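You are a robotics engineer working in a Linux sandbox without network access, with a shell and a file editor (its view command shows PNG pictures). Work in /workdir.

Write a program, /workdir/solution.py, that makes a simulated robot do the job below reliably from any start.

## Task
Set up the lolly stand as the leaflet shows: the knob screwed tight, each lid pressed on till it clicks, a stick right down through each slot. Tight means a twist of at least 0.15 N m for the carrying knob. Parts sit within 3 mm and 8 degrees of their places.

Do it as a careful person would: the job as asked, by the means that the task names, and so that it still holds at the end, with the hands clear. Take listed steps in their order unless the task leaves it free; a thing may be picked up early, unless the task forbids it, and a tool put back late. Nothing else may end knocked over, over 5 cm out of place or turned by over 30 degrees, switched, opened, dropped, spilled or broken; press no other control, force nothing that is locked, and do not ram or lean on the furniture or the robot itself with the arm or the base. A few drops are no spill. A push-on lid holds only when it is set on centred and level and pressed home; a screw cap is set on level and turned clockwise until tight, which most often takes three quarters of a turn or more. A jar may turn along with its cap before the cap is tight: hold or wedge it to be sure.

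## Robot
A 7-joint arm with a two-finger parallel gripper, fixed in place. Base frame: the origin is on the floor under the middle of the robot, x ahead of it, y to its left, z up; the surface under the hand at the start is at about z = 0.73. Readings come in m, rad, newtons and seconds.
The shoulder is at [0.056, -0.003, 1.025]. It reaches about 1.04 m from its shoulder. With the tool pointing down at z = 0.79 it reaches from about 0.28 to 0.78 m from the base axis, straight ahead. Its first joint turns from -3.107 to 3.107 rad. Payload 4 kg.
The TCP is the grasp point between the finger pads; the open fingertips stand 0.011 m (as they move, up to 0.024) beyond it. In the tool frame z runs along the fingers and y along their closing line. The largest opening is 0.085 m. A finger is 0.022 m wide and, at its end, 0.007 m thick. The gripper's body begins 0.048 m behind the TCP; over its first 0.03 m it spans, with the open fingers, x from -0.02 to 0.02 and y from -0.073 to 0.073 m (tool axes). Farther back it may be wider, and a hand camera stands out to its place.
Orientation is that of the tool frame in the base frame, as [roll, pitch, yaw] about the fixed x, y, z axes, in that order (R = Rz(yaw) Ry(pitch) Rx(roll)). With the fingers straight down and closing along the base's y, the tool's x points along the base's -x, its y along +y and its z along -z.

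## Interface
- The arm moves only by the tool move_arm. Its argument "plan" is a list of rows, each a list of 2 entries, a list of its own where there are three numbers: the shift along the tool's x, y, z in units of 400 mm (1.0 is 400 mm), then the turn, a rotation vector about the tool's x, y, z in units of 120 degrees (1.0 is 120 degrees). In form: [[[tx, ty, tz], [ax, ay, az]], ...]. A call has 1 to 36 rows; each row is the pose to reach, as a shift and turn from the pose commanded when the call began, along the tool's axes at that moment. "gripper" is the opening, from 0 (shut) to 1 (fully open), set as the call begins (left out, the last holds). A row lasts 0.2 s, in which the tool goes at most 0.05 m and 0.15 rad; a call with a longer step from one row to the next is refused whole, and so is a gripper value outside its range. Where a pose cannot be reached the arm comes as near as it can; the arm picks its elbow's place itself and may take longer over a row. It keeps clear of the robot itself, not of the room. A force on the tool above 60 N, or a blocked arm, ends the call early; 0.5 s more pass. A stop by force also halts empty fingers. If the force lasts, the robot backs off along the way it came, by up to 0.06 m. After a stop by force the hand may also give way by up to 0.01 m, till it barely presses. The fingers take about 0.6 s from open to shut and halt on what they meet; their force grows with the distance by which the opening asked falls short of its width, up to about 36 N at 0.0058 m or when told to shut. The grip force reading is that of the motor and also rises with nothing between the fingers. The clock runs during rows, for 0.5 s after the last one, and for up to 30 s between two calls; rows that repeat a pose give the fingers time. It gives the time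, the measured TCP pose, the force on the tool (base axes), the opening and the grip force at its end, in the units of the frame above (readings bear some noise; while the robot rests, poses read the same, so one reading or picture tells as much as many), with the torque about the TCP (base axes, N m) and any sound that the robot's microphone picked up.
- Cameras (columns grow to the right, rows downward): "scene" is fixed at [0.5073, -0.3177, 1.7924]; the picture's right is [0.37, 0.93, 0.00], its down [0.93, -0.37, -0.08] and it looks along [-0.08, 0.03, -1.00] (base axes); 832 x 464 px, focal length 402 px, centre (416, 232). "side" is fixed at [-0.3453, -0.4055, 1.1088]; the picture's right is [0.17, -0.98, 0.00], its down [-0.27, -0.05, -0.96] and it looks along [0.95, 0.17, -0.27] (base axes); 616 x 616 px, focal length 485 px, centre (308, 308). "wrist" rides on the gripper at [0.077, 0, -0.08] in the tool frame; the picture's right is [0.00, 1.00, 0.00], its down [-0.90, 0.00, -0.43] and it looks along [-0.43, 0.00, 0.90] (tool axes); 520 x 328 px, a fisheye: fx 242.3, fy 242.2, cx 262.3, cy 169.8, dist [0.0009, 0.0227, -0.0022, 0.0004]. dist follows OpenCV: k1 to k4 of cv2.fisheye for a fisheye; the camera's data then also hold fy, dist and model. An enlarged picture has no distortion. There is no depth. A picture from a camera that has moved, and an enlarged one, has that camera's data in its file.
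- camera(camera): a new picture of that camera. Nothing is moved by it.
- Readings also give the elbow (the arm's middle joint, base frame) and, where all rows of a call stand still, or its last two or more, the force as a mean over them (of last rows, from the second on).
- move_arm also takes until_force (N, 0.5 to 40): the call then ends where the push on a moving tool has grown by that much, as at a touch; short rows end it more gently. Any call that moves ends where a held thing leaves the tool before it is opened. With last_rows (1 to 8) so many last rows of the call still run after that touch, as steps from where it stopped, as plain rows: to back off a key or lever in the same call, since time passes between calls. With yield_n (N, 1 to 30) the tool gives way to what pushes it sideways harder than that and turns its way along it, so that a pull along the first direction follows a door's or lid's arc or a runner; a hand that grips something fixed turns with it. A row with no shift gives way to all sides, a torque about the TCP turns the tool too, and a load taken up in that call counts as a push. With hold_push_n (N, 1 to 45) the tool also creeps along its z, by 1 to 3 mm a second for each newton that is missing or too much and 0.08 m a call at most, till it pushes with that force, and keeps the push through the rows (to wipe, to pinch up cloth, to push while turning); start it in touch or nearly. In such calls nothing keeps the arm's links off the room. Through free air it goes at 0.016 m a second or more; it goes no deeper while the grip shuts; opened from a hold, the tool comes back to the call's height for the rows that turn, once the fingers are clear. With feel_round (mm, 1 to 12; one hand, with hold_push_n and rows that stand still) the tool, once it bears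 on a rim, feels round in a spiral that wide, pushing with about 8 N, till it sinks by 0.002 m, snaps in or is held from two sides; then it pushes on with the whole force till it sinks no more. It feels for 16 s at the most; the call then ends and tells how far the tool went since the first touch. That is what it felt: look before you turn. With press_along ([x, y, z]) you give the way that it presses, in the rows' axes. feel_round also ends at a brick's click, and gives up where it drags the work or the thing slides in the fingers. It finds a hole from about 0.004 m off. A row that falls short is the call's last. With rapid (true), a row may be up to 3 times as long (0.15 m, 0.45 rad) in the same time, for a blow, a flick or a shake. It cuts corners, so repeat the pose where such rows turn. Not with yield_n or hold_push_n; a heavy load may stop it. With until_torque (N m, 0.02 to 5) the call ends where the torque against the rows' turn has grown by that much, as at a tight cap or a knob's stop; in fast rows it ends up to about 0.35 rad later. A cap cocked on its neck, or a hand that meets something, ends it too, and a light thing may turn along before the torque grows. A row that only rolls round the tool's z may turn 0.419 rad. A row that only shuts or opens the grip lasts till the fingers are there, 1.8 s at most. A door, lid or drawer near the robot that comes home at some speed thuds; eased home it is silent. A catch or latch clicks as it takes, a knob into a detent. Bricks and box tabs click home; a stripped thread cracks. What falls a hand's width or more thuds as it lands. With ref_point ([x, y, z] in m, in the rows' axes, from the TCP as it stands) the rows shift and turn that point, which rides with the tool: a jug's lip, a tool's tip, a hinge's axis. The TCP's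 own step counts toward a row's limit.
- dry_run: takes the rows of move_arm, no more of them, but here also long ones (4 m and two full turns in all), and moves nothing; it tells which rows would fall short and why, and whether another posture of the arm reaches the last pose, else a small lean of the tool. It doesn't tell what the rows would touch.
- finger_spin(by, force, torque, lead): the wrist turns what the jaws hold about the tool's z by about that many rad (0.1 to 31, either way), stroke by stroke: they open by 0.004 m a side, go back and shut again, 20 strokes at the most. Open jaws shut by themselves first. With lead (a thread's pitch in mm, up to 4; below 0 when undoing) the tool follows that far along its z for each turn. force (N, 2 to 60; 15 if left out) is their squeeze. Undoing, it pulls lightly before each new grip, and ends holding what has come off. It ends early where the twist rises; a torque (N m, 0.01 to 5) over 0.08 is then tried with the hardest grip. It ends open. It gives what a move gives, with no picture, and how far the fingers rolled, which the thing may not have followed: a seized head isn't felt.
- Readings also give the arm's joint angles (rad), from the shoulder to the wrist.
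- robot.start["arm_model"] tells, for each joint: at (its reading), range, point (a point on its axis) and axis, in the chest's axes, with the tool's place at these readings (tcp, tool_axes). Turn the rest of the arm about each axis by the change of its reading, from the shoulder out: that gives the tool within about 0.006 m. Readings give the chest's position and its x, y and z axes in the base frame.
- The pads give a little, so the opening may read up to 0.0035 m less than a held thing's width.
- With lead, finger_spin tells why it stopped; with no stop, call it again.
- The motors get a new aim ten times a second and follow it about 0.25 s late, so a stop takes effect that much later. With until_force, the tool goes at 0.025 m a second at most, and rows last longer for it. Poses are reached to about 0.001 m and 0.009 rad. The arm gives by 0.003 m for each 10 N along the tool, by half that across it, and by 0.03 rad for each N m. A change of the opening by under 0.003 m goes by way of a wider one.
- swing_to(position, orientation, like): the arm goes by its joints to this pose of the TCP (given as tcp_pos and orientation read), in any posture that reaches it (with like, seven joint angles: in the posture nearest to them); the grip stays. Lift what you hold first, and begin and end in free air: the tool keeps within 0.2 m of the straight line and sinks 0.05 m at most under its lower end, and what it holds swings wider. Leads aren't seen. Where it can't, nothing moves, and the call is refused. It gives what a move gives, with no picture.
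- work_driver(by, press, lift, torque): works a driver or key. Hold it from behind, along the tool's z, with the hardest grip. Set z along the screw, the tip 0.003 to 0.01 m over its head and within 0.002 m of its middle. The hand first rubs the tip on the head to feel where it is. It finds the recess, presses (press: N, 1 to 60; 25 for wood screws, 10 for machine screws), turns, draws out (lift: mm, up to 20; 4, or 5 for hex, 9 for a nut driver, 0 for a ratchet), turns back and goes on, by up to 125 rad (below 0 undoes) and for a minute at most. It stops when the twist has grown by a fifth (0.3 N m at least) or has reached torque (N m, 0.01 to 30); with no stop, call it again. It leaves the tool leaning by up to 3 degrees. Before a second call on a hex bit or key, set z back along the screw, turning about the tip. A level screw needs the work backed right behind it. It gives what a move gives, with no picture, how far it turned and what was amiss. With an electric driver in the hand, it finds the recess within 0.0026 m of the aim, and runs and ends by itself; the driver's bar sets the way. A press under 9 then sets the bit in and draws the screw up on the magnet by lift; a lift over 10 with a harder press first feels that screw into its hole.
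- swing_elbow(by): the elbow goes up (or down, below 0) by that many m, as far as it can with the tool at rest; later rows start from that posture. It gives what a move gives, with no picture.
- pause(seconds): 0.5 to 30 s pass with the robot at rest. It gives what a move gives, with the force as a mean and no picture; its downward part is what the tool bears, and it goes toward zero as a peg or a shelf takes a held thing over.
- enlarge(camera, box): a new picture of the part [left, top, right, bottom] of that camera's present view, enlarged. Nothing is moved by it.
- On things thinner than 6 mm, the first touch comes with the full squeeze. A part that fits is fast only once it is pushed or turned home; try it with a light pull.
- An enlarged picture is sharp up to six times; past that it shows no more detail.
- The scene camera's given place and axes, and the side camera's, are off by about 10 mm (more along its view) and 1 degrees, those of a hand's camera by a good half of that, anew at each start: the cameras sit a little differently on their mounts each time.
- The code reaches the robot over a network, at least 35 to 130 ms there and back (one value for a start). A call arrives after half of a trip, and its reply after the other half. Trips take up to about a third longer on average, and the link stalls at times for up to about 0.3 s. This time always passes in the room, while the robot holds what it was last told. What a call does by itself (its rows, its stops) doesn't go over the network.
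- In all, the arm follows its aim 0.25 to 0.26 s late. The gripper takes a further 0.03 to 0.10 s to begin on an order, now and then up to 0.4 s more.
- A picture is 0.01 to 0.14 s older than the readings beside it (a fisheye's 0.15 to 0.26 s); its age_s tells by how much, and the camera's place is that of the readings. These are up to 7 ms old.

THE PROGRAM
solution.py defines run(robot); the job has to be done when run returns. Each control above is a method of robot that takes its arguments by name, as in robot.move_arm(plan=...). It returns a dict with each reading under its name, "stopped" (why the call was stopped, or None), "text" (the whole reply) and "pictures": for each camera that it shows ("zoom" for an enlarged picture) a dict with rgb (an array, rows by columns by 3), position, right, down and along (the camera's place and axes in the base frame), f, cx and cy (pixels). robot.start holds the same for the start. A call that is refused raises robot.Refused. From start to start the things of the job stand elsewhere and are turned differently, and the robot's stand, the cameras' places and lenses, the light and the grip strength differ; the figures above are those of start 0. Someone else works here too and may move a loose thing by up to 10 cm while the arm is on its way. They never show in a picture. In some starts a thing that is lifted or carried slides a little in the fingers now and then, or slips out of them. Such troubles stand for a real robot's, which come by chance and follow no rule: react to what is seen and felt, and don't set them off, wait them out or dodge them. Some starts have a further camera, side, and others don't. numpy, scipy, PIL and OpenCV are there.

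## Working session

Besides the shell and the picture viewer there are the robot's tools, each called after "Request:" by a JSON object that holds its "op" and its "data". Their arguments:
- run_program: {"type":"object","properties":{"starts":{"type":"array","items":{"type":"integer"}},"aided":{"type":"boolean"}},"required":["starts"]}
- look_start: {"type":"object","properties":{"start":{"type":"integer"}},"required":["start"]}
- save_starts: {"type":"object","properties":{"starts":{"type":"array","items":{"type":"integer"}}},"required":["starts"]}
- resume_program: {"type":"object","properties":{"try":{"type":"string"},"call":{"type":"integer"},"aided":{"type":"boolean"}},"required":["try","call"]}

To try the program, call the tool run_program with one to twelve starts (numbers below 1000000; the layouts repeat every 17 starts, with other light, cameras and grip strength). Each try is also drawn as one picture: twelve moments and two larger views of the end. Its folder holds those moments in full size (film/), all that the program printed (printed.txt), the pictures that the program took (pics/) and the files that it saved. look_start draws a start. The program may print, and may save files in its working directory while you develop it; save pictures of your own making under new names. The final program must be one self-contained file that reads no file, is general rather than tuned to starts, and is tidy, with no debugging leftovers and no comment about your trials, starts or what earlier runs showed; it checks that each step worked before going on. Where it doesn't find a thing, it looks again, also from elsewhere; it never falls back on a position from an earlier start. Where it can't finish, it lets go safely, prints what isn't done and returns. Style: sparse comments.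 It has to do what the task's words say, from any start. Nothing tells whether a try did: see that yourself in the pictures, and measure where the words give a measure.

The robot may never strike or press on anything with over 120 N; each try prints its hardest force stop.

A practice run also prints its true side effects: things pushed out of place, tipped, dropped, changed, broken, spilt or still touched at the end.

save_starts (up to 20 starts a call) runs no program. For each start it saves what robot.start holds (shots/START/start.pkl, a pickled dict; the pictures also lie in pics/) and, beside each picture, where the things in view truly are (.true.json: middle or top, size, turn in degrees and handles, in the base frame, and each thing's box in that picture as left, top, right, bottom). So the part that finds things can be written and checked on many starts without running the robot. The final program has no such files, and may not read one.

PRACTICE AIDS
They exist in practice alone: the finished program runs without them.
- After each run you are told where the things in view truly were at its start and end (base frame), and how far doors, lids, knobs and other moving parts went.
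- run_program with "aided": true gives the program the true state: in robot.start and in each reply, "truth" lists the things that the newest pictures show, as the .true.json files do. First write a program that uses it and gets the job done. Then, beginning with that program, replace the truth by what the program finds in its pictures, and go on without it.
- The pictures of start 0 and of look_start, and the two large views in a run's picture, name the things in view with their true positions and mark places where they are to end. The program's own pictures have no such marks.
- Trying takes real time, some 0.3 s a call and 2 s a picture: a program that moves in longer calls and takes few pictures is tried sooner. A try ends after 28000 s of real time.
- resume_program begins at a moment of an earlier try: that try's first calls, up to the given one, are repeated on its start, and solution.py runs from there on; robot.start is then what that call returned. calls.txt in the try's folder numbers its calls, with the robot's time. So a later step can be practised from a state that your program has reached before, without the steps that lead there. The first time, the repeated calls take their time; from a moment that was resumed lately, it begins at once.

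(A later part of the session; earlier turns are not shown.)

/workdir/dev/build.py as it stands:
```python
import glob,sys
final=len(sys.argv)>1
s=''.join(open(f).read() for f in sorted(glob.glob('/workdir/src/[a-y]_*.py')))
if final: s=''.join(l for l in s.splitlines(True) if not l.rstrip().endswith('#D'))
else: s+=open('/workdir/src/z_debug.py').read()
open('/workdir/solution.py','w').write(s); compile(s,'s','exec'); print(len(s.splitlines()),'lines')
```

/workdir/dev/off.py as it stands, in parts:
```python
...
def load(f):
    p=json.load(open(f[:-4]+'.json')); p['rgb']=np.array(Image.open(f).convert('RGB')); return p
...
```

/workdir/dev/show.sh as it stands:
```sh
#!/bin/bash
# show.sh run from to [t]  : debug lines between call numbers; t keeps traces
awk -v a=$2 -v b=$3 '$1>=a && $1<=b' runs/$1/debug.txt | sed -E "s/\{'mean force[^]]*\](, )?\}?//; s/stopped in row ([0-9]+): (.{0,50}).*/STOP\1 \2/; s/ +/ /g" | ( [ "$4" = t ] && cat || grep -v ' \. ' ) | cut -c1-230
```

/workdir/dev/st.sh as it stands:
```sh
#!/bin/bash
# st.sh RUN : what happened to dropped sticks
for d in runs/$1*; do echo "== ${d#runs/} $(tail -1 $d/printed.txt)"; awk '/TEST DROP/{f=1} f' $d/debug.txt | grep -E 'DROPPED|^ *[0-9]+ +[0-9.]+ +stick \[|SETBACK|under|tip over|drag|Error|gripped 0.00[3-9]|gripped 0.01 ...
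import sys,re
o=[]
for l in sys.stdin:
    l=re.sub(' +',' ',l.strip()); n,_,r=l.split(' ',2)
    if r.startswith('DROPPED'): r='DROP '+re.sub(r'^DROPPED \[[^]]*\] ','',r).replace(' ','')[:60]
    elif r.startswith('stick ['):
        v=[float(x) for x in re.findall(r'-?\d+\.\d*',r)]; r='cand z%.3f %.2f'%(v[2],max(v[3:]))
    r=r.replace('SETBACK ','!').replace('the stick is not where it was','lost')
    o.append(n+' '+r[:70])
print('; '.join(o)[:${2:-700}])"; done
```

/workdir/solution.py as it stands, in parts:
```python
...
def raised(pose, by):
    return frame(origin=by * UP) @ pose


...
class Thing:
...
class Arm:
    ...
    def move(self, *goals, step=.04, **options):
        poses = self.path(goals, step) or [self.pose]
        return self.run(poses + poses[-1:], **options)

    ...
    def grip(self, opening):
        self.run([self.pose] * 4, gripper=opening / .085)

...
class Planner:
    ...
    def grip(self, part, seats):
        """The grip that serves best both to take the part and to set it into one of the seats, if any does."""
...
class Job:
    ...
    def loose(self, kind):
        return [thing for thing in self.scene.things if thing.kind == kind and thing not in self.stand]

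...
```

Request:
{"op": "run_program", "data": {"starts": [34,36,37,38,40,41,43,45], "aided": true}}

```text
start 34: the program ran to its end; ended at 1403 s after 745 calls; force stops 0; side effects: none; picture: runs/027_start34/film.png
truly, at the start (base frame, m): lolly stand base middle [0.598, -0.36, 0.777], turned -137.0 degrees; ring holder middle [0.831, -0.265, 0.741], turned -105.0 degrees; lolly mould middle [0.415, -0.345, 0.767], turned -107.0 degrees; lolly stick middle [0.521, -0.53, 0.795], turned -35.0 degrees; lolly mould middle [0.223, -0.395, 0.767], turned 147.0 degrees; lolly stick middle [0.502, -0.557, 0.795], turned -35.0 degrees; lolly mould middle [0.273, -0.314, 0.767], turned -64.0 degrees; lolly stick middle [0.483, -0.585, 0.795], turned -35.0 degrees; lolly mould middle [0.459, -0.445, 0.767], turned 38.0 degrees; lolly stick middle [0.466, -0.609, 0.795], turned -35.0 degrees; lolly mould middle [0.307, -0.416, 0.767], turned 17.0 degrees; lolly stick middle [0.446, -0.637, 0.795], turned -35.0 degrees; lolly mould middle [0.339, -0.562, 0.767], turned -49.0 degrees; lolly stick middle [0.429, -0.662, 0.795], turned -35.0 degrees; carrying knob middle [0.524, -0.162, 0.759], turned -2.0 degrees; mould lid middle [0.655, -0.131, 0.741], turned 100.0 degrees
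truly, at the end (base frame, m): lolly stand base middle [0.597, -0.36, 0.777], turned -138.0 degrees; ring holder middle [0.598, -0.36, 0.798], turned -138.0 degrees; lolly mould middle [0.656, -0.379, 0.776], turned -81.0 degrees; lolly stick middle [0.522, -0.532, 0.795], turned -35.0 degrees; lolly mould middle [0.642, -0.318, 0.776], turned -139.0 degrees; lolly stick middle [0.502, -0.556, 0.795], turned -35.0 degrees; lolly mould middle [0.584, -0.298, 0.776], turned -88.0 degrees; lolly stick middle [0.44, -0.461, 0.731], turned -124.0 degrees; lolly mould middle [0.552, -0.4, 0.776], turned -18.0 degrees; lolly stick middle [0.609, -0.42, 0.799], turned -17.0 degrees; lolly mould middle [0.61, -0.42, 0.776], turned 28.0 degrees; lolly stick middle [0.655, -0.379, 0.799], turned -17.0 degrees; lolly mould middle [0.537, -0.341, 0.776], turned -18.0 degrees; lolly stick middle [0.428, -0.662, 0.795], turned -35.0 degrees; carrying knob middle [0.597, -0.36, 0.838], turned -26.0 degrees; mould lid middle [0.584, -0.298, 0.814], turned -17.0 degrees
Stopped: the stick is not where it was.
Not fitted: 4 x stick.

start 36: the program ran to its end; ended at 959 s after 433 calls; force stops 0; side effects: none; picture: runs/027_start36/film.png
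truly, at the start (base frame, m): lolly stand base middle [0.637, -0.01, 0.777], turned 176.0 degrees; ring holder middle [0.732, 0.24, 0.741], turned -54.0 degrees; lolly mould middle [0.548, -0.149, 0.767], turned 12.0 degrees; lolly stick middle [0.742, -0.148, 0.795], turned -5.0 degrees; lolly mould middle [0.422, -0.09, 0.767], turned 128.0 degrees; lolly stick middle [0.739, -0.18, 0.795], turned -5.0 degrees; lolly mould middle [0.643, -0.171, 0.767], turned -29.0 degrees; lolly stick middle [0.735, -0.214, 0.795], turned -5.0 degrees; lolly mould middle [0.429, -0.349, 0.767], turned -96.0 degrees; lolly stick middle [0.733, -0.243, 0.795], turned -5.0 degrees; lolly mould middle [0.54, -0.215, 0.767], turned -94.0 degrees; lolly stick middle [0.729, -0.278, 0.795], turned -5.0 degrees; lolly mould middle [0.441, -0.274, 0.767], turned 169.0 degrees; lolly stick middle [0.727, -0.307, 0.795], turned -5.0 degrees; carrying knob middle [0.441, 0.054, 0.759], turned -140.0 degrees; mould lid middle [0.498, 0.294, 0.741], turned 3.0 degrees
truly, at the end (base frame, m): lolly stand base middle [0.636, -0.011, 0.777], turned 176.0 degrees; ring holder middle [0.635, -0.011, 0.798], turned -64.0 degrees; lolly mould middle [0.67, 0.039, 0.776], turned 126.0 degrees; lolly stick middle [0.725, -0.081, 0.735], turned -114.0 degrees; lolly mould middle [0.697, -0.017, 0.776], turned 139.0 degrees; lolly stick middle [0.608, 0.044, 0.799], turned -3.0 degrees; lolly mould middle [0.573, -0.007, 0.776], turned -19.0 degrees; lolly stick middle [0.704, -0.092, 0.731], turned -14.0 degrees; lolly mould middle [0.601, -0.063, 0.776], turned 5.0 degrees; lolly stick middle [0.663, -0.069, 0.799], turned -4.0 degrees; lolly mould middle [0.609, 0.044, 0.776], turned -138.0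 degrees; lolly stick middle [0.67, 0.038, 0.799], turned -4.0 degrees; lolly mould middle [0.662, -0.069, 0.776], turned 143.0 degrees; lolly stick middle [0.696, -0.017, 0.799], turned -4.0 degrees; carrying knob middle [0.636, -0.011, 0.838], turned -165.0 degrees; mould lid middle [0.662, -0.069, 0.814], turned -4.0 degrees
Stopped: there is no room to take a stick to its place.
Not fitted: 2 x stick.

start 37: the program ran to its end; ended at 1149 s after 545 calls; force stops 0; side effects: none; picture: runs/027_start37/film.png
truly, at the start (base frame, m): lolly stand base middle [0.671, 0.107, 0.777], turned -87.0 degrees; ring holder middle [0.735, 0.348, 0.741], turned -60.0 degrees; lolly mould middle [0.486, 0.137, 0.767], turned -85.0 degrees; lolly stick middle [0.725, -0.061, 0.795], turned -1.0 degrees; lolly mould middle [0.839, -0.227, 0.767], turned -14.0 degrees; lolly stick middle [0.724, -0.093, 0.795], turned -1.0 degrees; lolly mould middle [0.398, -0.125, 0.767], turned 34.0 degrees; lolly stick middle [0.724, -0.127, 0.795], turned -1.0 degrees; lolly mould middle [0.529, -0.055, 0.767], turned 119.0 degrees; lolly stick middle [0.724, -0.157, 0.795], turned -1.0 degrees; lolly mould middle [0.54, 0.025, 0.767], turned -154.0 degrees; lolly stick middle [0.723, -0.191, 0.795], turned -1.0 degrees; lolly mould middle [0.584, -0.153, 0.767], turned -94.0 degrees; lolly stick middle [0.723, -0.221, 0.795], turned -1.0 degrees; carrying knob middle [0.418, 0.095, 0.759], turned -21.0 degrees; mould lid middle [0.487, 0.442, 0.741], turned -176.0 degrees
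truly, at the end (base frame, m): lolly stand base middle [0.672, 0.109, 0.777], turned -89.0 degrees; ring holder middle [0.671, 0.109, 0.798], turned -88.0 degrees; lolly mould middle [0.727, 0.08, 0.776], turned -90.0 degrees; lolly stick middle [0.617, 0.139, 0.799], turned 33.0 degrees; lolly mould middle [0.617, 0.139, 0.776], turned 33.0 degrees; lolly stick middle [0.618, 0.075, 0.799], turned -149.0 degrees; lolly mould middle [0.619, 0.075, 0.776], turned 95.0 degrees; lolly stick middle [0.674, 0.048, 0.799], turned 31.0 degrees; lolly mould middle [0.724, 0.141, 0.776], turned 158.0 degrees; lolly stick middle [0.669, 0.17, 0.799], turned 32.0 degrees; lolly mould middle [0.669, 0.17, 0.776], turned -113.0 degrees; lolly stick middle [0.727, 0.081, 0.799], turned 31.0 degrees; lolly mould middle [0.674, 0.048, 0.776], turned -120.0 degrees; lolly stick middle [0.724, 0.141, 0.799], turned 32.0 degrees; carrying knob middle [0.672, 0.109, 0.838], turned -35.0 degrees; mould lid middle [0.617, 0.139, 0.814], turned -147.0 degrees
The lolly stand is set up.

start 38: the program ran to its end; ended at 1136 s after 531 calls; force stops 0; side effects: pressed on wall right with the arm or base; picture: runs/027_start38/film.png
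truly, at the start (base frame, m): lolly stand base middle [0.639, 0.005, 0.777], turned -109.0 degrees; ring holder middle [0.725, 0.258, 0.741], turned -60.0 degrees; lolly mould middle [0.587, -0.176, 0.767], turned 35.0 degrees; lolly stick middle [0.725, -0.139, 0.795], turned 0.0 degrees; lolly mould middle [0.422, -0.062, 0.767], turned -58.0 degrees; lolly stick middle [0.725, -0.171, 0.795], turned 0.0 degrees; lolly mould middle [0.451, -0.198, 0.767], turned 101.0 degrees; lolly stick middle [0.725, -0.205, 0.795], turned 0.0 degrees; lolly mould middle [0.525, -0.286, 0.767], turned -149.0 degrees; lolly stick middle [0.725, -0.235, 0.795], turned 0.0 degrees; lolly mould middle [0.875, -0.272, 0.767], turned 43.0 degrees; lolly stick middle [0.725, -0.269, 0.795], turned 0.0 degrees; lolly mould middle [0.608, -0.313, 0.767], turned 14.0 degrees; lolly stick middle [0.725, -0.299, 0.795], turned 0.0 degrees; carrying knob middle [0.472, 0.073, 0.759], turned -114.0 degrees; mould lid middle [0.443, 0.314, 0.741], turned 113.0 degrees
truly, at the end (base frame, m): lolly stand base middle [0.639, 0.005, 0.777], turned -109.0 degrees; ring holder middle [0.639, 0.005, 0.798], turned -108.0 degrees; lolly mould middle [0.619, -0.054, 0.776], turned 121.0 degrees; lolly stick middle [0.597, 0.051, 0.799], turned 12.0 degrees; lolly mould middle [0.698, 0.018, 0.776], turned -46.0 degrees; lolly stick middle [0.619, -0.055, 0.799], turned 13.0 degrees; lolly mould middle [0.597, 0.051, 0.776], turned 76.0 degrees; lolly stick middle [0.656, 0.063, 0.799], turned 13.0 degrees; lolly mould middle [0.657, 0.064, 0.776], turned -47.0 degrees; lolly stick middle [0.682, -0.041, 0.799], turned 13.0 degrees; lolly mould middle [0.578, -0.007, 0.776], turned 54.0 degrees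; lolly stick middle [0.698, 0.017, 0.799], turned 12.0 degrees; lolly mould middle [0.681, -0.041, 0.776], turned 43.0 degrees; lolly stick middle [0.579, -0.007, 0.799], turned 12.0 degrees; carrying knob middle [0.639, 0.005, 0.838], turned -131.0 degrees; mould lid middle [0.578, -0.007, 0.814], turned -168.0 degrees
The lolly stand is set up.

start 40: the program ran to its end; ended at 899 s after 402 calls; force stops 0; side effects: none; picture: runs/027_start40/film.png
truly, at the start (base frame, m): lolly stand base middle [0.628, 0.327, 0.777], turned -3.0 degrees; ring holder middle [0.731, 0.553, 0.741], turned -60.0 degrees; lolly mould middle [0.364, 0.24, 0.767], turned 130.0 degrees; lolly stick middle [0.751, 0.18, 0.795], turned -9.0 degrees; lolly mould middle [0.628, -0.026, 0.767], turned 92.0 degrees; lolly stick middle [0.747, 0.148, 0.795], turned -9.0 degrees; lolly mould middle [0.55, 0.114, 0.767], turned -121.0 degrees; lolly stick middle [0.741, 0.114, 0.795], turned -9.0 degrees; lolly mould middle [0.442, 0.294, 0.767], turned 36.0 degrees; lolly stick middle [0.737, 0.085, 0.795], turned -9.0 degrees; lolly mould middle [0.805, -0.074, 0.767], turned 87.0 degrees; lolly stick middle [0.732, 0.051, 0.795], turned -9.0 degrees; lolly mould middle [0.648, 0.144, 0.767], turned -57.0 degrees; lolly stick middle [0.728, 0.022, 0.795], turned -9.0 degrees; carrying knob middle [0.372, 0.348, 0.759], turned -175.0 degrees; mould lid middle [0.344, 0.57, 0.741], turned -22.0 degrees
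truly, at the end (base frame, m): lolly stand base middle [0.627, 0.324, 0.777], turned -5.0 degrees; ring holder middle [0.627, 0.324, 0.798], turned -125.0 degrees; lolly mould middle [0.654, 0.267, 0.776], turned 64.0 degrees; lolly stick middle [0.654, 0.267, 0.799], turned 56.0 degrees; lolly mould middle [0.6, 0.38, 0.776], turned 163.0 degrees; lolly stick middle [0.673, 0.341, 0.818], turned -8.0 degrees; lolly mould middle [0.688, 0.318, 0.776], turned -111.0 degrees; lolly stick middle [0.6, 0.38, 0.799], turned 55.0 degrees; lolly mould middle [0.662, 0.374, 0.776], turned 49.0 degrees; lolly stick middle [0.565, 0.329, 0.799], turned 55.0 degrees; lolly mould middle [0.591, 0.273, 0.776], turned 121.0 degrees; lolly stick middle [0.591, 0.273, 0.799], turned 56.0 degrees; lolly mould middle [0.565, 0.33, 0.776], turned -86.0 degrees; lolly stick middle [0.662, 0.373, 0.799], turned 56.0 degrees; carrying knob middle [0.627, 0.324, 0.838], turned -170.0 degrees; mould lid middle [0.662, 0.374, 0.814], turned 56.0 degrees
Stopped: there is no room to take a stick to its place.
Not fitted: 1 x stick.

start 41: the program ran to its end; ended at 1460 s after 685 calls; force stops 0; side effects: none; picture: runs/027_start41/film.png
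truly, at the start (base frame, m): lolly stand base middle [0.682, 0.216, 0.777], turned -96.0 degrees; ring holder middle [0.73, 0.448, 0.741], turned -59.0 degrees; lolly mould middle [0.556, 0.093, 0.767], turned 172.0 degrees; lolly stick middle [0.725, 0.061, 0.795], turned 0.0 degrees; lolly mould middle [0.651, 0.03, 0.767], turned 115.0 degrees; lolly stick middle [0.725, 0.029, 0.795], turned 0.0 degrees; lolly mould middle [0.453, 0.129, 0.767], turned 177.0 degrees; lolly stick middle [0.725, -0.005, 0.795], turned 0.0 degrees; lolly mould middle [0.421, 0.259, 0.767], turned 118.0 degrees; lolly stick middle [0.725, -0.035, 0.795], turned 0.0 degrees; lolly mould middle [0.548, -0.09, 0.767], turned -75.0 degrees; lolly stick middle [0.725, -0.069, 0.795], turned 0.0 degrees; lolly mould middle [0.632, -0.081, 0.767], turned -119.0 degrees; lolly stick middle [0.725, -0.099, 0.795], turned 0.0 degrees; carrying knob middle [0.497, 0.25, 0.759], turned -175.0 degrees; mould lid middle [0.378, 0.509, 0.741], turned -31.0 degrees
truly, at the end (base frame, m): lolly stand base middle [0.682, 0.217, 0.777], turned -96.0 degrees; ring holder middle [0.682, 0.217, 0.798], turned -97.0 degrees; lolly mould middle [0.74, 0.24, 0.776], turned -173.0 degrees; lolly stick middle [0.751, 0.134, 0.731], turned -32.0 degrees; lolly mould middle [0.625, 0.192, 0.776], turned 129.0 degrees; lolly stick middle [0.632, 0.253, 0.799], turned 23.0 degrees; lolly mould middle [0.632, 0.254, 0.776], turned 126.0 degrees; lolly stick middle [0.674, 0.154, 0.799], turned 23.0 degrees; lolly mould middle [0.69, 0.277, 0.776], turned 134.0 degrees; lolly stick middle [0.69, 0.277, 0.799], turned 22.0 degrees; lolly mould middle [0.732, 0.178, 0.776], turned -68.0 degrees; lolly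 stick middle [0.732, 0.178, 0.799], turned 23.0 degrees; lolly mould middle [0.674, 0.154, 0.776], turned -159.0 degrees; lolly stick middle [0.625, 0.191, 0.799], turned 27.0 degrees; carrying knob middle [0.682, 0.217, 0.838], turned 165.0 degrees; mould lid middle [0.69, 0.277, 0.814], turned 22.0 degrees
Stopped: there is no room to take a stick to its place.
Not fitted: 1 x stick.

start 43: the program ran to its end; ended at 1116 s after 511 calls; force stops 0; side effects: none; picture: runs/027_start43/film.png
truly, at the start (base frame, m): lolly stand base middle [0.613, 0.173, 0.777], turned -85.0 degrees; ring holder middle [0.729, 0.394, 0.741], turned -59.0 degrees; lolly mould middle [0.569, 0.012, 0.767], turned 44.0 degrees; lolly stick middle [0.661, 0.054, 0.795], turned 3.0 degrees; lolly mould middle [0.419, -0.066, 0.767], turned -133.0 degrees; lolly stick middle [0.663, 0.022, 0.795], turned 3.0 degrees; lolly mould middle [0.821, -0.168, 0.767], turned -59.0 degrees; lolly stick middle [0.665, -0.012, 0.795], turned 3.0 degrees; lolly mould middle [0.741, 0.154, 0.767], turned -78.0 degrees; lolly stick middle [0.666, -0.041, 0.795], turned 3.0 degrees; lolly mould middle [0.436, 0.097, 0.767], turned 115.0 degrees; lolly stick middle [0.668, -0.076, 0.795], turned 3.0 degrees; lolly mould middle [0.611, -0.18, 0.767], turned 12.0 degrees; lolly stick middle [0.67, -0.105, 0.795], turned 3.0 degrees; carrying knob middle [0.512, 0.326, 0.759], turned -93.0 degrees; mould lid middle [0.279, 0.409, 0.741], turned 83.0 degrees
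truly, at the end (base frame, m): lolly stand base middle [0.615, 0.179, 0.777], turned -89.0 degrees; ring holder middle [0.615, 0.178, 0.798], turned -89.0 degrees; lolly mould middle [0.614, 0.239, 0.776], turned 135.0 degrees; lolly stick middle [0.615, 0.116, 0.799], turned 31.0 degrees; lolly mould middle [0.668, 0.209, 0.776], turned -94.0 degrees; lolly stick middle [0.668, 0.208, 0.799], turned 29.0 degrees; lolly mould middle [0.615, 0.115, 0.776], turned -13.0 degrees; lolly stick middle [0.562, 0.145, 0.799], turned -150.0 degrees; lolly mould middle [0.561, 0.146, 0.776], turned -77.0 degrees; lolly stick middle [0.67, 0.149, 0.799], turned 31.0 degrees; lolly mould middle [0.56, 0.208, 0.776], turned 127.0 degrees; lolly stick middle [0.559, 0.208, 0.799], turned -149.0 degrees; lolly mould middle [0.67, 0.149, 0.776], turned 32.0 degrees; lolly stick middle [0.615, 0.239, 0.799], turned 31.0 degrees; carrying knob middle [0.615, 0.179, 0.838], turned -129.0 degrees; mould lid middle [0.561, 0.146, 0.814], turned 30.0 degrees
The lolly stand is set up.

start 45: the program ran to its end; ended at 1014 s after 466 calls; force stops 0; side effects: none; picture: runs/027_start45/film.png
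truly, at the start (base frame, m): lolly stand base middle [0.607, 0.034, 0.777], turned 0.0 degrees; ring holder middle [0.741, 0.303, 0.741], turned -62.0 degrees; lolly mould middle [0.736, 0.113, 0.767], turned 96.0 degrees; lolly stick middle [0.736, -0.023, 0.795], turned -1.0 degrees; lolly mould middle [0.609, -0.265, 0.767], turned 136.0 degrees; lolly stick middle [0.736, -0.055, 0.795], turned -1.0 degrees; lolly mould middle [0.468, 0.035, 0.767], turned -68.0 degrees; lolly stick middle [0.735, -0.089, 0.795], turned -1.0 degrees; lolly mould middle [0.425, 0.152, 0.767], turned -127.0 degrees; lolly stick middle [0.734, -0.119, 0.795], turned -1.0 degrees; lolly mould middle [0.612, -0.104, 0.767], turned 170.0 degrees; lolly stick middle [0.733, -0.153, 0.795], turned -1.0 degrees; lolly mould middle [0.478, -0.052, 0.767], turned -69.0 degrees; lolly stick middle [0.732, -0.183, 0.795], turned -1.0 degrees; carrying knob middle [0.402, 0.067, 0.759], turned 149.0 degrees; mould lid middle [0.5, 0.375, 0.741], turned -90.0 degrees
truly, at the end (base frame, m): lolly stand base middle [0.607, 0.035, 0.777], turned 0.0 degrees; ring holder middle [0.607, 0.035, 0.798], turned -60.0 degrees; lolly mould middle [0.668, 0.035, 0.776], turned 85.0 degrees; lolly stick middle [0.636, 0.089, 0.799], turned 0.0 degrees; lolly mould middle [0.545, 0.035, 0.776], turned 160.0 degrees; lolly stick middle [0.638, -0.018, 0.799], turned 1.0 degrees; lolly mould middle [0.637, 0.089, 0.776], turned -13.0 degrees; lolly stick middle [0.574, 0.09, 0.799], turned 1.0 degrees; lolly mould middle [0.638, -0.018, 0.776], turned 150.0 degrees; lolly stick middle [0.584, -0.067, 0.735], turned 2.0 degrees; lolly mould middle [0.576, -0.018, 0.776], turned -122.0 degrees;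 lolly stick middle [0.668, 0.035, 0.799], turned 1.0 degrees; lolly mould middle [0.575, 0.089, 0.776], turned -120.0 degrees; lolly stick middle [0.704, 0.014, 0.735], turned 83.0 degrees; carrying knob middle [0.607, 0.035, 0.838], turned 120.0 degrees; mould lid middle [0.668, 0.035, 0.814], turned 1.0 degrees
Stopped: there is no room to take a stick to its place.
Not fitted: 2 x stick.
```

```bash
cd /workdir && dev/st.sh 027
```

```text
== 027_start34 Not fitted: 4 x stick.
359 DROP [([0.44,-0.461,0.731],90)]; 367 !lost; 375 cand z0.731 0.79; 382 !lost; 390 cand z0.733 0.97; 397 !lost; 405 cand z0.733 0.99; 412 !lost; 420 cand z0.733 0.99; 427 !lost; 435 cand z0.732 0.99; 442 !lost; 450 cand z0.734 1.00; 457 !lost; 465 cand z0.734 0.99; 472 !lost; 480 cand z0.733 0.99; 487 !lost; 495 cand z0.733 0.98; 502 !lost; 510 cand z0.733 0.98; 517 !lost; 525 cand z0.733 0.97; 532 !lost; 540 cand z0.733 0.98; 547 !lost; 555 cand z0.733 1.00; 562 !lost; 570 cand z0.733 1.00; 577 !lost; 585 cand z0.734 0.99; 592 !lost; 600 cand z0.734 1.00; 607 !lost; 615 cand z0.734 0.99; 622 !lost; 630 cand z0.734 0.98; 637 !lost; 645 cand z0.736 0.98; 653 !lost; 661 cand z0.733 0.99; 668
== 027_start36 Not fitted: 2 x stick.
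369 DROP [([0.704,-0.092,0.731],90)]; 377 !lost; 385 cand z0.732 0.99; 412 DROP [([0.725,-0.081,0.735],90),([0.704,-0.092,0.731],90)]; 420 !lost; 432 cand z0.738 0.83
== 027_start37 The lolly stand is set up.
290 !stopped in row 7: the held thing left the tool; the commanded pose is; 291 DROP [([0.722,-0.224,0.795],0)]; 316 !stopped in row 6: the held thing left the tool; the commanded pose is; 317 DROP [([0.724,-0.193,0.795],4)]; 395 DROP [([0.643,-0.018,0.731],90)]; 403 !lost; 411 cand z0.730 0.99; 418 !lost; 426 cand z0.731 0.99; 433 !lost; 441 cand z0.737 0.88; 447 !the stick is not between the fingers; 454 tip over 0.002; 456 !lost; 464 cand z0.731 0.97; 471 !lost; 479 cand z0.731 1.00; 485 tip over 0.002; 487 !lost; 495 cand z0.731 0.96; 501 gripped 0.0098; 503 !stopped in row 14: the held thing left the tool; the commanded pose i; 504 DROP [([0.688,0.009,0.731],90)]; 508 !lost; 516 cand z0
== 027_start38 The lolly stand is set up.
297 DROP [([0.66,-0.223,0.731],90)]; 305 !lost; 313 cand z0.732 1.00; 320 gripped 0.0098; 411 DROP [([0.719,-0.068,0.731],90)]; 419 !lost; 427 cand z0.733 1.00; 433 gripped 0.01; 433 under 0.0116; 449 gripped 0.0101; 456 !stopped in row 2: the arm was blocked (forearm on something outside);; 459 !stopped in row 6: the arm was blocked (forearm on something outside);; 462 !stopped in row 8: the arm was blocked (forearm on something outside);; 478 gripped 0.0097; 481 DROP [([0.514,0.202,0.731],90)]; 484 !lost; 494 cand z0.732 1.00; 501 !lost; 509 cand z0.732 1.00; 515 gripped 0.0099
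== 027_start40 Not fitted: 1 x stick.
321 DROP [([0.674,0.339,0.818],90)]; 329 !lost; 337 cand z0.818 0.98
== 027_start41 Not fitted: 1 x stick.
327 DROP [([0.658,0.037,0.731],90)]; 335 !lost; 343 cand z0.731 1.00; 350 !lost; 358 cand z0.732 1.00; 365 !lost; 373 cand z0.733 1.00; 380 !lost; 388 cand z0.732 0.99; 396 !lost; 404 cand z0.733 0.99; 411 !lost; 419 cand z0.734 1.00; 426 gripped 0.0102; 428 !stopped in row 4: the held thing left the tool; the commanded pose is; 429 DROP [([0.666,0.035,0.731],90)]; 432 !lost; 440 cand z0.733 1.00; 448 !lost; 456 cand z0.733 0.98; 463 !lost; 471 cand z0.733 0.97; 478 !lost; 486 cand z0.733 0.98; 493 !lost; 501 cand z0.733 0.98; 508 !lost; 516 cand z0.733 0.97; 523 !lost; 531 cand z0.740 0.97; 537 !the stick is not between the fingers; 544 tip over 0.002; 546 !lost; 554 cand z0.733 0.99; 561 !
== 027_start43 The lolly stand is set up.
314 DROP [([0.669,0.122,0.741],84)]; 322 !lost; 330 cand z0.741 0.90; 390 tip over 0.0018; 392 !lost; 400 cand z0.739 0.76; 406 gripped 0.0102; 406 under 0.0681; 420 gripped 0.0098; 422 !stopped in row 8: the held thing left the tool; the commanded pose is; 423 DROP [([0.67,0.467,0.731],90)]; 426 !lost; 434 cand z0.730 0.34; 434 cand z0.814 0.13; 436 cand z0.727 0.32; 436 cand z0.829 0.20; 438 cand z0.825 0.10; 440 cand z0.732 1.00; 447 gripped 0.0101; 451 wood 0.006 0.7757; 473 DROP [([0.646,0.087,0.731],90)]; 482 !lost; 490 cand z0.730 0.98; 497 gripped 0.0101; 497 under 0.0004
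== 027_start45 Not fitted: 2 x stick.
308 DROP [([0.704,0.014,0.735],90)]; 383 !lost; 391 cand z0.825 0.64; 402 !lost; 410 cand z0.769 0.26; 410 cand z0.724 0.27; 412 cand z0.756 0.39; 412 cand z0.764 0.24; 412 cand z0.729 0.21; 414 cand z0.755 0.35; 414 cand z0.826 0.34; 416 cand z0.820 0.62; 421 !lost; 429 cand z0.824 0.98; 431 !lost; 439 cand z0.756 0.38; 439 cand z0.821 0.57; 449 DROP [([0.584,-0.067,0.735],90),([0.704,0.014,0.735],90)]; 457 !lost; 465 cand z0.739 0.91
```

```bash
cd /workdir && bash dev/show.sh 027_start34 375 383 t | cut -c1-190 | grep -v fallen; grep calibrated runs/027_start34/debug.txt runs/027_start41/debug.txt | cut -c1-150; echo; bash dev/show.sh 027_start41 419 428 t | cut -c1-190| grep -v fallen; echo; bash dev/show.sh 027_start38 440 465 t | cut -c1-200 | grep -v located
```

```text
375 824.4 stick [ 0.4627 -0.4764 0.731 ] [0.78 0.74 0.79 0.7 0.62 0.62 0.6 0.6 0.61 0.64 0.73 0.76 0.43 0.39]
375 824.4 grip stick [ 0.5101 -0.5079 0.7333] style [ 0.103 -0.82 ] heading -0.587 cost 3.2861
376 831.0 . 11 {'gripper': 0.23529411764705882} [ 0.4161 -0.4458 0.7867] d [-1.3 0.4 0.9] F [0.8, 0.5, -0.1] M 0.0 w 0.0197 j [-1.3 0.8 -0.3 2.1 0.4 -0.4 0.1] 
377 831.0 located stick share 0.69 shift [-0.4 -0.6 -0. ] turn [ 0. -0. -0.2]
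377 831.0 vs truth stick [ 22.3 -15.8 2.3] yaw 0.2 tilt 90.0 90
378 833.0 . 5 {'until_force': 5} [ 0.4165 -0.4441 0.7618] d [-0.7 2.5 6. ] F [0.1, 0.1, -0.5] M -0.01 w 0.0197 j [-1.2 0.9 -0.2 2.1 0.4 -0.5 0.2] 
379 833.7 . 1 {} [ 0.4165 -0.4442 0.7621] d [-0.7 2.4 6.3] F [0.3, -0.4, 0.2] M 0.01 w 0.0197 j [-1.2 0.9 -0.2 2.1 0.4 -0.5 0.2] 
380 833.7 located stick share 0.69 shift [-0. -0.1 0. ] turn [-0. 0. 0.]
380 833.7 vs truth stick [ 22.3 -15.9 2.3] yaw 0.2 tilt 90.0 90
381 835.5 . 4 {'gripper': 0.0} [ 0.4165 -0.4442 0.7622] d [-0.8 1.5 3.4] F [-0.1, -0.3, 0.2] M -0.02 w 0.0 j [-1.2 0.9 -0.2 2.1 0.4 -0.5 0.2] 
381 835.5 gripped 0.0
382 837.0 . 4 {'gripper': 0.23529411764705882} [ 0.4165 -0.4442 0.7622] d [-0.8 1.5 3.4] F [0.2, -0.4, -0.2] M -0.04 w 0.02 j [-1.2 0.9 -0.2 2.1 0.4 -0.5 0.2] 
382 837.0 SETBACK the stick is not where it was
383 838.4 . 4 {} [ 0.416 -0.4452 0.8023] d [-1.3 0.5 3.5] F [0.2, 0.2, -0.9] M -0.01 w 0.02 j [-1.3 0.8 -0.3 2.1 0.4 -0.4 0.1] 
runs/027_start34/debug.txt: 14   25.5 calibrated [ 0.0018  0.0001 -0.0188  0.0009  0.0023  0.0014] 0.7323 0.1337
runs/027_start41/debug.txt: 13   20.9 calibrated [-0.0045 -0.0035 -0.0082 -0.0071  0.0092 -0.0045] 0.731 0.1191

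419 953.3 stick [0.6513 0.0356 0.7337] [0.99 0.99 0.99 0.99 0.99 1. 1. 0.99 1. 0.73 0.99 1. 0.75 0.5 ]
419 953.3 grip stick [0.6501 0.0926 0.7337] style [ 0.103 -0.97 ] heading 1.5928 cost 16.764
420 961.9 . 17 {'gripper': 0.23529411764705882} [ 0.6526 -0.0168 0.7862] d [ 0.2 -1.6 0.5] F [0.1, -0.3, 0.4] M -0.01 w 0.0199 j [-0.6 1.3 -0.9 1.1 0.2 1.2 1.7] 
421 964.1 . elbow [-0.0431 -0.1303 -0.0594] [ 0.6527 -0.0167 0.7864] d [ 0.3 -1.5 0.7] F [0.4, -0.6, -0.5] M 0.03 w 0.0199 j [-0.4 1.1 -0.3 1.1 -0.4 1.2 2.1] {'out of reach, approached as fa
422 964.1 located stick share 1.00 shift [ 0.1 -0.2 -0. ] turn [-0. -0. -0.2]
422 964.1 vs truth stick [ 0.3 -1.5 1.9] yaw 0.1 tilt 90.9 90
423 966.4 . 5 {'until_force': 5} [ 0.6532 -0.0128 0.7561] d [0.9 2.6 0.4] F [0.6, 0.3, 1.3] M -0.04 w 0.0199 j [-0.4 1.2 -0.3 1.1 -0.4 1.1 2.1] 
424 967.2 . 1 {} [ 0.6532 -0.0128 0.7561] d [0.9 2.6 0.4] F [-0.4, 0.9, 2.4] M 0.01 w 0.0199 j [-0.4 1.2 -0.3 1.1 -0.4 1.1 2.1] 
425 967.2 located stick share 0.96 shift [ 0.3 0.1 -0. ] turn [-0. -0. -0.]
425 967.2 vs truth stick [ 0.6 -1.5 1.9] yaw 0.1 tilt 90.9 90
426 969.2 . 4 {'gripper': 0.0} [ 0.6531 -0.0132 0.7562] d [-0.1 0.1 0.1] F [0.1, -0.3, 3.4] M 0.0 w 0.0102 j [-0.4 1.2 -0.3 1.1 -0.4 1.1 2.1] 
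426 969.2 gripped 0.0102
426 969.2 seat costs [2.4938 inf inf inf]
426 969.2 unbend
427 971.5 . 8 {} [ 0.6526 -0.014 0.9634] d [-0.6 -0.7 -1.2] F [0.4, 1.1, 0.4] M -0.04 w 0.0102 j [-0.4 0.9 -0.3 0.9 -0.4 1.5 1.9] 
428 972.9 . 36 {} [ 0.6523 -0.0112 0.9629] d [ 17.9 -180. -1.7] F [1.1, 3.3, 1.4] M -0.02 w 0.0001 j [-0.3 0.8 -0.2 1. -0.2 1.4 1.8] STOP4 the held thing left the tool; the commanded pose i
428 972.9 SETBACK STOP4 the held thing left the tool; the commanded pose i

440 962.2 . 4 {'gripper': 0.23529411764705882} [0.4324 0.2187 0.7559] d [-0.2 0.9 0.2] F [0.5, -0.4, -0.8] M -0.01 w 0.0205 j [ 0.3 0.7 -0.2 2. 0. 0.3 0.8] 
441 963.6 . 4 {} [0.4335 0.2183 0.7962] d [0.9 0.5 0.5] F [-0.3, 0.4, -0.2] M 0.0 w 0.0205 j [ 0.3 0.6 -0.2 2. -0. 0.4 0.8] 
441 963.6 grip stick [0.4572 0.2944 0.7324] style [ 0.103 -0.82 ] heading 1.3014 cost 3.3762
442 967.3 . 13 {'gripper': 0.23529411764705882} [0.4285 0.1882 0.7859] d [1. 1.1 0.9] F [-0.2, 0.3, -0.4] M -0.01 w 0.0205 j [-0.7 1.1 -0.9 2.3 -0.1 -0.1 1.6] 
443 971.9 . elbow [-0.014 -0.2162 -0.0885] [0.4285 0.188 0.7858] d [1. 0.9 0.8] F [0.8, -0.2, 0.2] M -0.03 w 0.0205 j [-0.2 0.8 -0.3 2.3 1.4 -0.6 -0. ] {'out of reach, approached as far as the arm can
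444 971.9 vs truth stick [-0.2 -0. 1.4] yaw -0.3 tilt 90.0 90
445 973.2 . 3 {} [0.4234 0.1848 0.7846] d [-0.1 -0.7 -0.4] F [-0.9, 0.5, -0.6] M 0.05 w 0.0205 j [-0.3 0.8 -0.3 2.3 1.4 -0.6 -0. ] 
446 975.3 . 5 {'until_force': 5} [0.4236 0.1852 0.7549] d [ 0.1 -0.3 -0.1] F [-0.3, -0.6, 0.6] M 0.02 w 0.0205 j [-0.2 0.9 -0.2 2.3 1.3 -0.6 0.1] STOP5 the force on the tool changed by as much as was 
447 976.1 . 1 {} [0.4236 0.1853 0.7549] d [-0. 0.1 0. ] F [0.0, 0.3, -0.4] M 0.0 w 0.0205 j [-0.2 0.9 -0.2 2.3 1.3 -0.6 0.1] 
448 976.1 vs truth stick [-0.2 -0.2 1.4] yaw -0.3 tilt 90.0 90
449 978.0 . 4 {'gripper': 0.0} [0.4236 0.1853 0.7551] d [-0. 0.4 -0.3] F [0.6, 0.6, 0.5] M 0.0 w 0.0101 j [-0.2 0.9 -0.2 2.3 1.3 -0.6 0.1] 
449 978.0 gripped 0.0101
449 978.0 seat costs [1.3514]
450 980.3 . 8 {} [0.4235 0.1858 0.9708] d [-0.1 0.9 -0.4] F [-0.8, -0.3, 0.1] M 0.04 w 0.0101 j [-0.1 0.2 -0.1 2.2 2.1 -0.9 -1. ] 
451 983.9 . 15 {} [0.5922 0.0742 0.9706] d [-0.1 0.7 -0.6] F [0.3, -0.3, -0.3] M 0.0 w 0.0101 j [ 1.1 1. 1.2 1.3 3.1 -1.2 -1.5] 
452 984.8 . elbow [-0.0693 0.1631 -0.0879] [0.5922 0.0741 0.9706] d [-0.1 0.6 -0.6] F [-0.9, -0.4, 0.5] M 0.01 w 0.0101 j [ 1.1 1. 1.2 1.3 3.1 -1.2 -1.5] {'out of reach, approached as far as the arm c
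453 984.8 vs truth stick [-0.5 0.1 -0.1] yaw -0.3 tilt 0.3 180
453 984.8 wood 0.006 1.0
453 984.8 stand share 0.67 shift [-1. 1. -0.] turn [-0. -0. 0.]
453 984.8 host lid share 0.92 shift [ 0.2 -0.1 -0. ] turn [ 0. -0. -0.]
454 988.8 . 8 {'until_force': 4} [0.5911 0.0739 0.9468] d [-0.4 -0.5 2.6] F [-0.5, -0.6, 0.5] M 0.03 w 0.0101 j [ 1.1 1.1 1.4 1.4 2.8 -1.2 -1.4] {'the forearm leant on something, up to 22 N': ''}
455 990.0 . 3 {} [0.5927 0.0734 0.9481] d [ 1.2 -1. 3.9] F [-0.2, 0.7, 0.4] M -0.01 w 0.0101 j [ 1.1 1.1 1.4 1.4 2.8 -1.2 -1.3] 'the forearm leant on something, up to 57 N': '', 'hardest press of base
456 991.7 . 3 {} [0.5936 0.0749 0.9475] d [2.1 0.5 3.3] F [-0.4, 1.0, -0.3] M 0.03 w 0.0101 j [ 1.1 1.1 1.3 1.4 2.9 -1.2 -1.4] STOP2 the arm was blocked (forearm on something outside)
456 991.7 SETBACK STOP2 the arm was blocked (forearm on something outside)
457 993.5 . 6 {} [0.5916 0.0745 1.0694] d [-2. -0.4 -1.1] F [-0.1, -0.2, -0.1] M 0.02 w 0.0101 j [ 1.1 1.1 1.6 1.2 2.8 -1.5 -1.2] 'hardest press of base, trunk or arm so far': '89 N', 'stops so far': 
457 993.5 seat costs [3.353]
458 994.5 . 2 {} [0.5916 0.0746 1.0692] d [-2. -0.3 -1.3] F [0.7, 0.4, 0.5] M -0.02 w 0.0101 j [ 1.1 1.1 1.6 1.2 2.8 -1.5 -1.2] 'hardest press of base, trunk or arm so far': '89 N', 'stops so far': 1}
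458 994.5 . swing [-0.04078536855357632, 0.3, 0, 1.5, 0, 1.3, 0.0] [0.5916 0.0746 1.0692] d [-2. -0.3 -1.3] F [0.7, 0.4, 0.5] M -0.02 w 0.0101 j [ 1.1 1.1 1.6 1.2 2.8 -1.5 -1.2] 'hardest press of base
459 997.3 . 7 {} [0.5917 0.0757 1.0451] d [ 0.2 1.3 73.9] F [-1.3, 1.6, 1.5] M 0.02 w 0.0101 j [ 1.1 1.1 1.7 1.2 2.7 -1.5 -1.1] STOP6 the arm was blocked (forearm on something outside)
459 997.3 SETBACK STOP6 the arm was blocked (forearm on something outside)
460 999.1 . 6 {} [0.5916 0.0717 1.1673] d [-0.1 -4. -0.8] F [-0.2, -0.1, -0.4] M -0.02 w 0.0101 j [ 1. 1. 1.7 0.9 2.8 -1.7 -1.1] 'hardest press of base, trunk or arm so far': '97 N', 'stops so far': 2
460 999.1 seat costs [5.353]
461 1000.1 . 2 {} [0.5916 0.0717 1.1671] d [-0.1 -4. -1. ] F [0.5, -0.4, 0.4] M -0.01 w 0.0101 j [ 1. 1. 1.7 0.9 2.8 -1.7 -1.1] 'hardest press of base, trunk or arm so far': '97 N', 'stops so far': 2}
461 1000.1 . swing [-0.04078536855357632, 0.3, 0, 1.5, 0, 1.3, 0.0] [0.5916 0.0717 1.1671] d [-0.1 -4. -1. ] F [0.5, -0.4, 0.4] M -0.01 w 0.0101 j [ 1. 1. 1.7 0.9 2.8 -1.7 -1.1] 'hardest press of base
462 1004.9 . 9 {} [0.5958 0.0805 1.0343] d [ 4.3 6.1 63.1] F [-1.2, 1.5, 1.1] M 0.02 w 0.0101 j [ 1.1 1.2 1.7 1.2 2.7 -1.4 -1.1] STOP8 the arm was blocked (forearm on something outside)
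462 1004.9 SETBACK STOP8 the arm was blocked (forearm on something outside)
463 1006.7 . 6 {} [0.5965 0.0788 1.1572] d [ 0.7 -1.7 -0.1] F [0.2, -0.3, 0.3] M -0.03 w 0.0101 j [ 1. 1. 1.7 0.9 2.7 -1.7 -1.1] 'hardest press of base, trunk or arm so far': '97 N', 'stops so far': 3
464 1007.6 . 2 {} [0.5964 0.0789 1.157 ] d [ 0.6 -1.6 -0.3] F [-0.2, -0.5, 0.2] M -0.02 w 0.0101 j [ 1. 1. 1.7 0.9 2.7 -1.7 -1.1] 'hardest press of base, trunk or arm so far': '97 N', 'stops so far': 
464 1007.6 . swing [-0.04078536855357632, 0.3, 0, 1.5, 0, 1.3, 0.0] [0.5964 0.0789 1.157 ] d [ 0.6 -1.6 -0.3] F [-0.2, -0.5, 0.2] M -0.02 w 0.0101 j [ 1. 1. 1.7 0.9 2.7 -1.7 -1.1] 'hardest press of ba
465 1013.3 . 25 {} [0.4207 0.1842 0.8049] d [-2.7 -0.7 -0.5] F [-0.3, -0.3, -0.5] M 0.05 w 0.0101 j [ 0.6 0.9 1. 2.4 1.5 -1.5 -0.2] 'hardest press of base, trunk or arm so far': '97 N', 'stops so far'
```

```bash
cd /workdir && grep -nE '^(457|458|459|460)' runs/027_start38/calls.txt | cut -c1-260; bash dev/show.sh 027_start38 474 481 t | cut -c1-170 | grep -E ' \. |grip '; bash dev/show.sh 027_start43 413 422 t | cut -c1-170 | grep -E ' \. |grip |truth'
cat > dev/resume.py <<'E'
# resume.py RUN CALL body.py : solution.py that rebuilds the job as it was at that call and runs body(job)
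import sys,glob,subprocess
run,call,body=sys.argv[1],int(sys.argv[2]),open(sys.argv[3]).read()
subprocess.run(['python','/workdir/dev/build.py'])
import pickle
snaps=pickle.load(open(f'/workdir/runs/{run}/snaps.pkl','rb'))
x=[s for s in snaps if s['n']<=call][-1]; first=[s for s in snaps if any(k=='stick' for k,_ in s['things'])][0]
st=pickle.load(open(f'/workdir/shots/{int(run[9:])%17}/start.pkl','rb'))
import json,numpy as np
lens=json.load(open(f'/workdir/runs/{run}/pics/000_wrist.json'))
L=lambda a:np.asarray(a).tolist()
state=dict(error=L(x['error']),table=float(x['table']),things=[(k,L(p)) for k,p in x['things']],stand=x['stand'],walls=L(x['walls']),clutter=L(x['clutter']),leaflets=L(x['leaflets']),places=[L(p[:3,3]) for k,p in first['things'] if k!='stick'],point=L(st['arm_model']['point']),lens={k:lens[k] for k in ('f','cx','cy')})
open('/workdir/solution.py','a').write(f'''
DROPS = {{}}
S = {state!r}
{body}
def _run(robot):
    robot.start = dict(robot.start, arm_model=dict(point=S['point']), pictures=dict(wrist=dict(S['lens'], rgb=np.zeros((328, 520, 3)))))
    job = Job(robot); sc = job.scene
    sc.error[:], sc.table, sc.things = S['error'], S['table'], [Thing(k, np.array(p)) for k, p in S['things']]
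    sc.walls, sc.clutter, sc.leaflets = list(np.array(S['walls'])), np.array(S['clutter']).reshape(-1, 4), list(np.array(S['leaflets']))
    job.stand, job.places = [sc.things[i] for i in S['stand']], np.array(S['places'])
    job.rack, job.centre = job.loose('rack')[0], np.median(job.places, 0)
    body(job)
''')
E
cat > dev/b_pinch.py <<'E'
def body(job):
    arm = job.arm; start = arm.pose
    def truth():
        return [(t['centre'], t['tilt']) for t in job.robot.camera(camera='scene')['truth'] if t['name'] == 'lolly stick' and 8 < t['tilt'] < 172]
    print(truth())
    arm.grip(0); print('w', arm.width, arm.reply['ft_force'])
    try:
        arm.move(raised(arm.pose, .02))
        for k in range(4):
            job.robot.pause(seconds=2); print(truth())
    except Setback as s: print(s)
E
python dev/resume.py 027_start41 425 dev/b_pinch.py
```

```text
457:457 993.5 s move_arm
458:458 994.5 s move_arm
459:459 997.3 s move_arm
460:460 999.1 s move_arm
475 1040.3 . 5 {'until_force': 5} [0.426 0.1881 0.756 ] d [0.6 0.2 0. ] F [0.8, -0.8, 1.2] M 0.0 w 0.0205 j [ 0.1 0.8 0.1 2.3 -1.8 0.6 -0.2] {'hardest press of base, trun
476 1041.1 . 1 {} [0.426 0.1882 0.756 ] d [0.6 0.3 0. ] F [-0.4, -0.4, 0.6] M -0.01 w 0.0205 j [ 0.1 0.8 0.1 2.3 -1.8 0.6 -0.2] 'hardest press of base, trunk or arm so fa
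478 1043.2 . 4 {'gripper': 0.0} [0.4258 0.1882 0.7562] d [ 0. 0.1 -0.2] F [-0.2, 0.1, 0.4] M -0.03 w 0.0097 j [ 0.1 0.8 0.1 2.3 -1.8 0.6 -0.2] 'hardest press of base, tru
479 1045.7 . 9 {} [0.4247 0.1888 1.0277] d [-1.1 0.7 -3.7] F [-0.4, 0.0, 0.3] M -0.01 w 0.0097 j [ 0.4 0.1 0.4 2. -0.8 1. -1.5] 'hardest press of base, trunk or arm so fa
480 1048.0 . swing [-0.04078536855357632, 0.3, 0, 1.5, 0, 1.3, 0.0] [0.4583 0.1481 1.0259] d [0. 0. 0.] F [-1.1, -0.6, 0.3] M -0.03 w 0.0 j [ 0.3 0.3 0.4 1.6 -0.6 1.4 -1.
413 912.9 . 4 {} [0.3438 0.2754 0.7947] d [0.1 0.5 0.4] F [-0.6, 0.0, 0.0] M 0.05 w 0.0199 j [ 0.8 0.6 0.1 2. -0.1 0.5 -1.4] 
413 912.9 grip stick [0.2771 0.3356 0.7306] style [ 0.103 -0.82 ] heading 2.3951 cost 3.4877
414 920.6 . 33 {'gripper': 0.23529411764705882} [0.3598 0.2593 0.7834] d [ 0.9 -0.7 0.2] F [-0.5, -0.8, 0.3] M 0.0 w 0.0199 j [-0.4 1.5 -1.4 1.8 0.8 1.1 1.3] 
415 924.2 . elbow [ 0.0595 -0.2661 -0.2334] [0.3595 0.2599 0.7836] d [ 0.6 -0.1 0.4] F [0.3, -0.4, 0.2] M 0.0 w 0.0199 j [ 0.1 0.9 -0.3 1.8 -0.5 1. 2.5] {'out of reach, a
416 924.2 vs truth stick [-0.1 0.1 -0.4] yaw -0.4 tilt 90.0 90
417 926.4 . 5 {'until_force': 5} [0.3599 0.2618 0.7554] d [0.9 1.4 2.2] F [0.1, -0.9, 0.4] M 0.0 w 0.0199 j [ 0.1 1. -0.3 1.8 -0.5 0.9 2.5] STOP5 the force on the tool ch
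418 927.2 . 1 {} [0.36 0.2618 0.7554] d [0.1 0. 0. ] F [0.1, -0.1, 0.6] M 0.03 w 0.0199 j [ 0.1 1. -0.3 1.8 -0.5 0.9 2.5] 
419 927.2 vs truth stick [-0.2 -0. -0.4] yaw -0.4 tilt 90.0 90
420 929.0 . 4 {'gripper': 0.0} [0.3601 0.2618 0.7555] d [0.3 0.4 0.2] F [0.7, 0.4, 0.4] M 0.01 w 0.0098 j [ 0.1 1. -0.3 1.8 -0.5 0.9 2.5] 
421 931.2 . 8 {} [0.3584 0.2612 0.9689] d [-1.4 -0.2 0. ] F [-0.1, -0.4, 0.1] M 0.01 w 0.0098 j [ 0. 0.6 -0.3 1.7 -0.5 1.3 2.3] 
422 933.3 . 15 {} [0.4519 0.2152 0.9679] d [-96.6 49.2 -1. ] F [0.1, 0.2, 0.4] M 0.02 w 0.0 j [ 0.4 0.4 -0.1 1.6 0.1 1.1 1.7] STOP8 the held thing left the tool; the comm
1796 lines
```

Request:
{"op": "resume_program", "data": {"try": "027_start41", "call": 425, "aided": true}}

```text
start 41: the program ran to its end; ended at 982 s after 11 calls; force stops 0; side effects: lolly stick is still touched; picture: runs/028_start41/film.png
truly, at the start (base frame, m): lolly stand base middle [0.682, 0.216, 0.777], turned -96.0 degrees; ring holder middle [0.73, 0.448, 0.741], turned -59.0 degrees; lolly mould middle [0.556, 0.093, 0.767], turned 172.0 degrees; lolly stick middle [0.725, 0.061, 0.795], turned 0.0 degrees; lolly mould middle [0.651, 0.03, 0.767], turned 115.0 degrees; lolly stick middle [0.725, 0.029, 0.795], turned 0.0 degrees; lolly mould middle [0.453, 0.129, 0.767], turned 177.0 degrees; lolly stick middle [0.725, -0.005, 0.795], turned 0.0 degrees; lolly mould middle [0.421, 0.259, 0.767], turned 118.0 degrees; lolly stick middle [0.725, -0.035, 0.795], turned 0.0 degrees; lolly mould middle [0.548, -0.09, 0.767], turned -75.0 degrees; lolly stick middle [0.725, -0.069, 0.795], turned 0.0 degrees; lolly mould middle [0.632, -0.081, 0.767], turned -119.0 degrees; lolly stick middle [0.725,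 -0.099, 0.795], turned 0.0 degrees; carrying knob middle [0.497, 0.25, 0.759], turned -175.0 degrees; mould lid middle [0.378, 0.509, 0.741], turned -31.0 degrees
truly, at the end (base frame, m): lolly stand base middle [0.682, 0.217, 0.777], turned -96.0 degrees; ring holder middle [0.682, 0.217, 0.798], turned -97.0 degrees; lolly mould middle [0.74, 0.24, 0.776], turned -173.0 degrees; lolly stick middle [0.725, 0.061, 0.795], turned 0.0 degrees; lolly mould middle [0.626, 0.192, 0.776], turned 129.0 degrees; lolly stick middle [0.632, 0.253, 0.799], turned 23.0 degrees; lolly mould middle [0.632, 0.253, 0.776], turned 126.0 degrees; lolly stick middle [0.674, 0.154, 0.799], turned 23.0 degrees; lolly mould middle [0.69, 0.278, 0.776], turned 134.0 degrees; lolly stick middle [0.725, -0.035, 0.795], turned 0.0 degrees; lolly mould middle [0.732, 0.179, 0.776], turned -67.0 degrees; lolly stick middle [0.725, -0.067, 0.795], turned 0.0 degrees; lolly mould middle [0.674, 0.154, 0.776], turned -159.0 degrees; lolly stick middle [0.651, 0.037, 0.75], turned 2.0 degrees; carrying knob middle [0.682, 0.217, 0.838], turned 165.0 degrees; mould lid middle [0.69, 0.278, 0.814], turned 22.0 degrees
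[([0.651, 0.037, 0.731], 90)]
w 0.0102 [-1.3, 0.5, 3.6]
[([0.651, 0.037, 0.75], 90)]
[([0.651, 0.037, 0.75], 90)]
[([0.651, 0.037, 0.75], 90)]
[([0.651, 0.037, 0.75], 90)]
```

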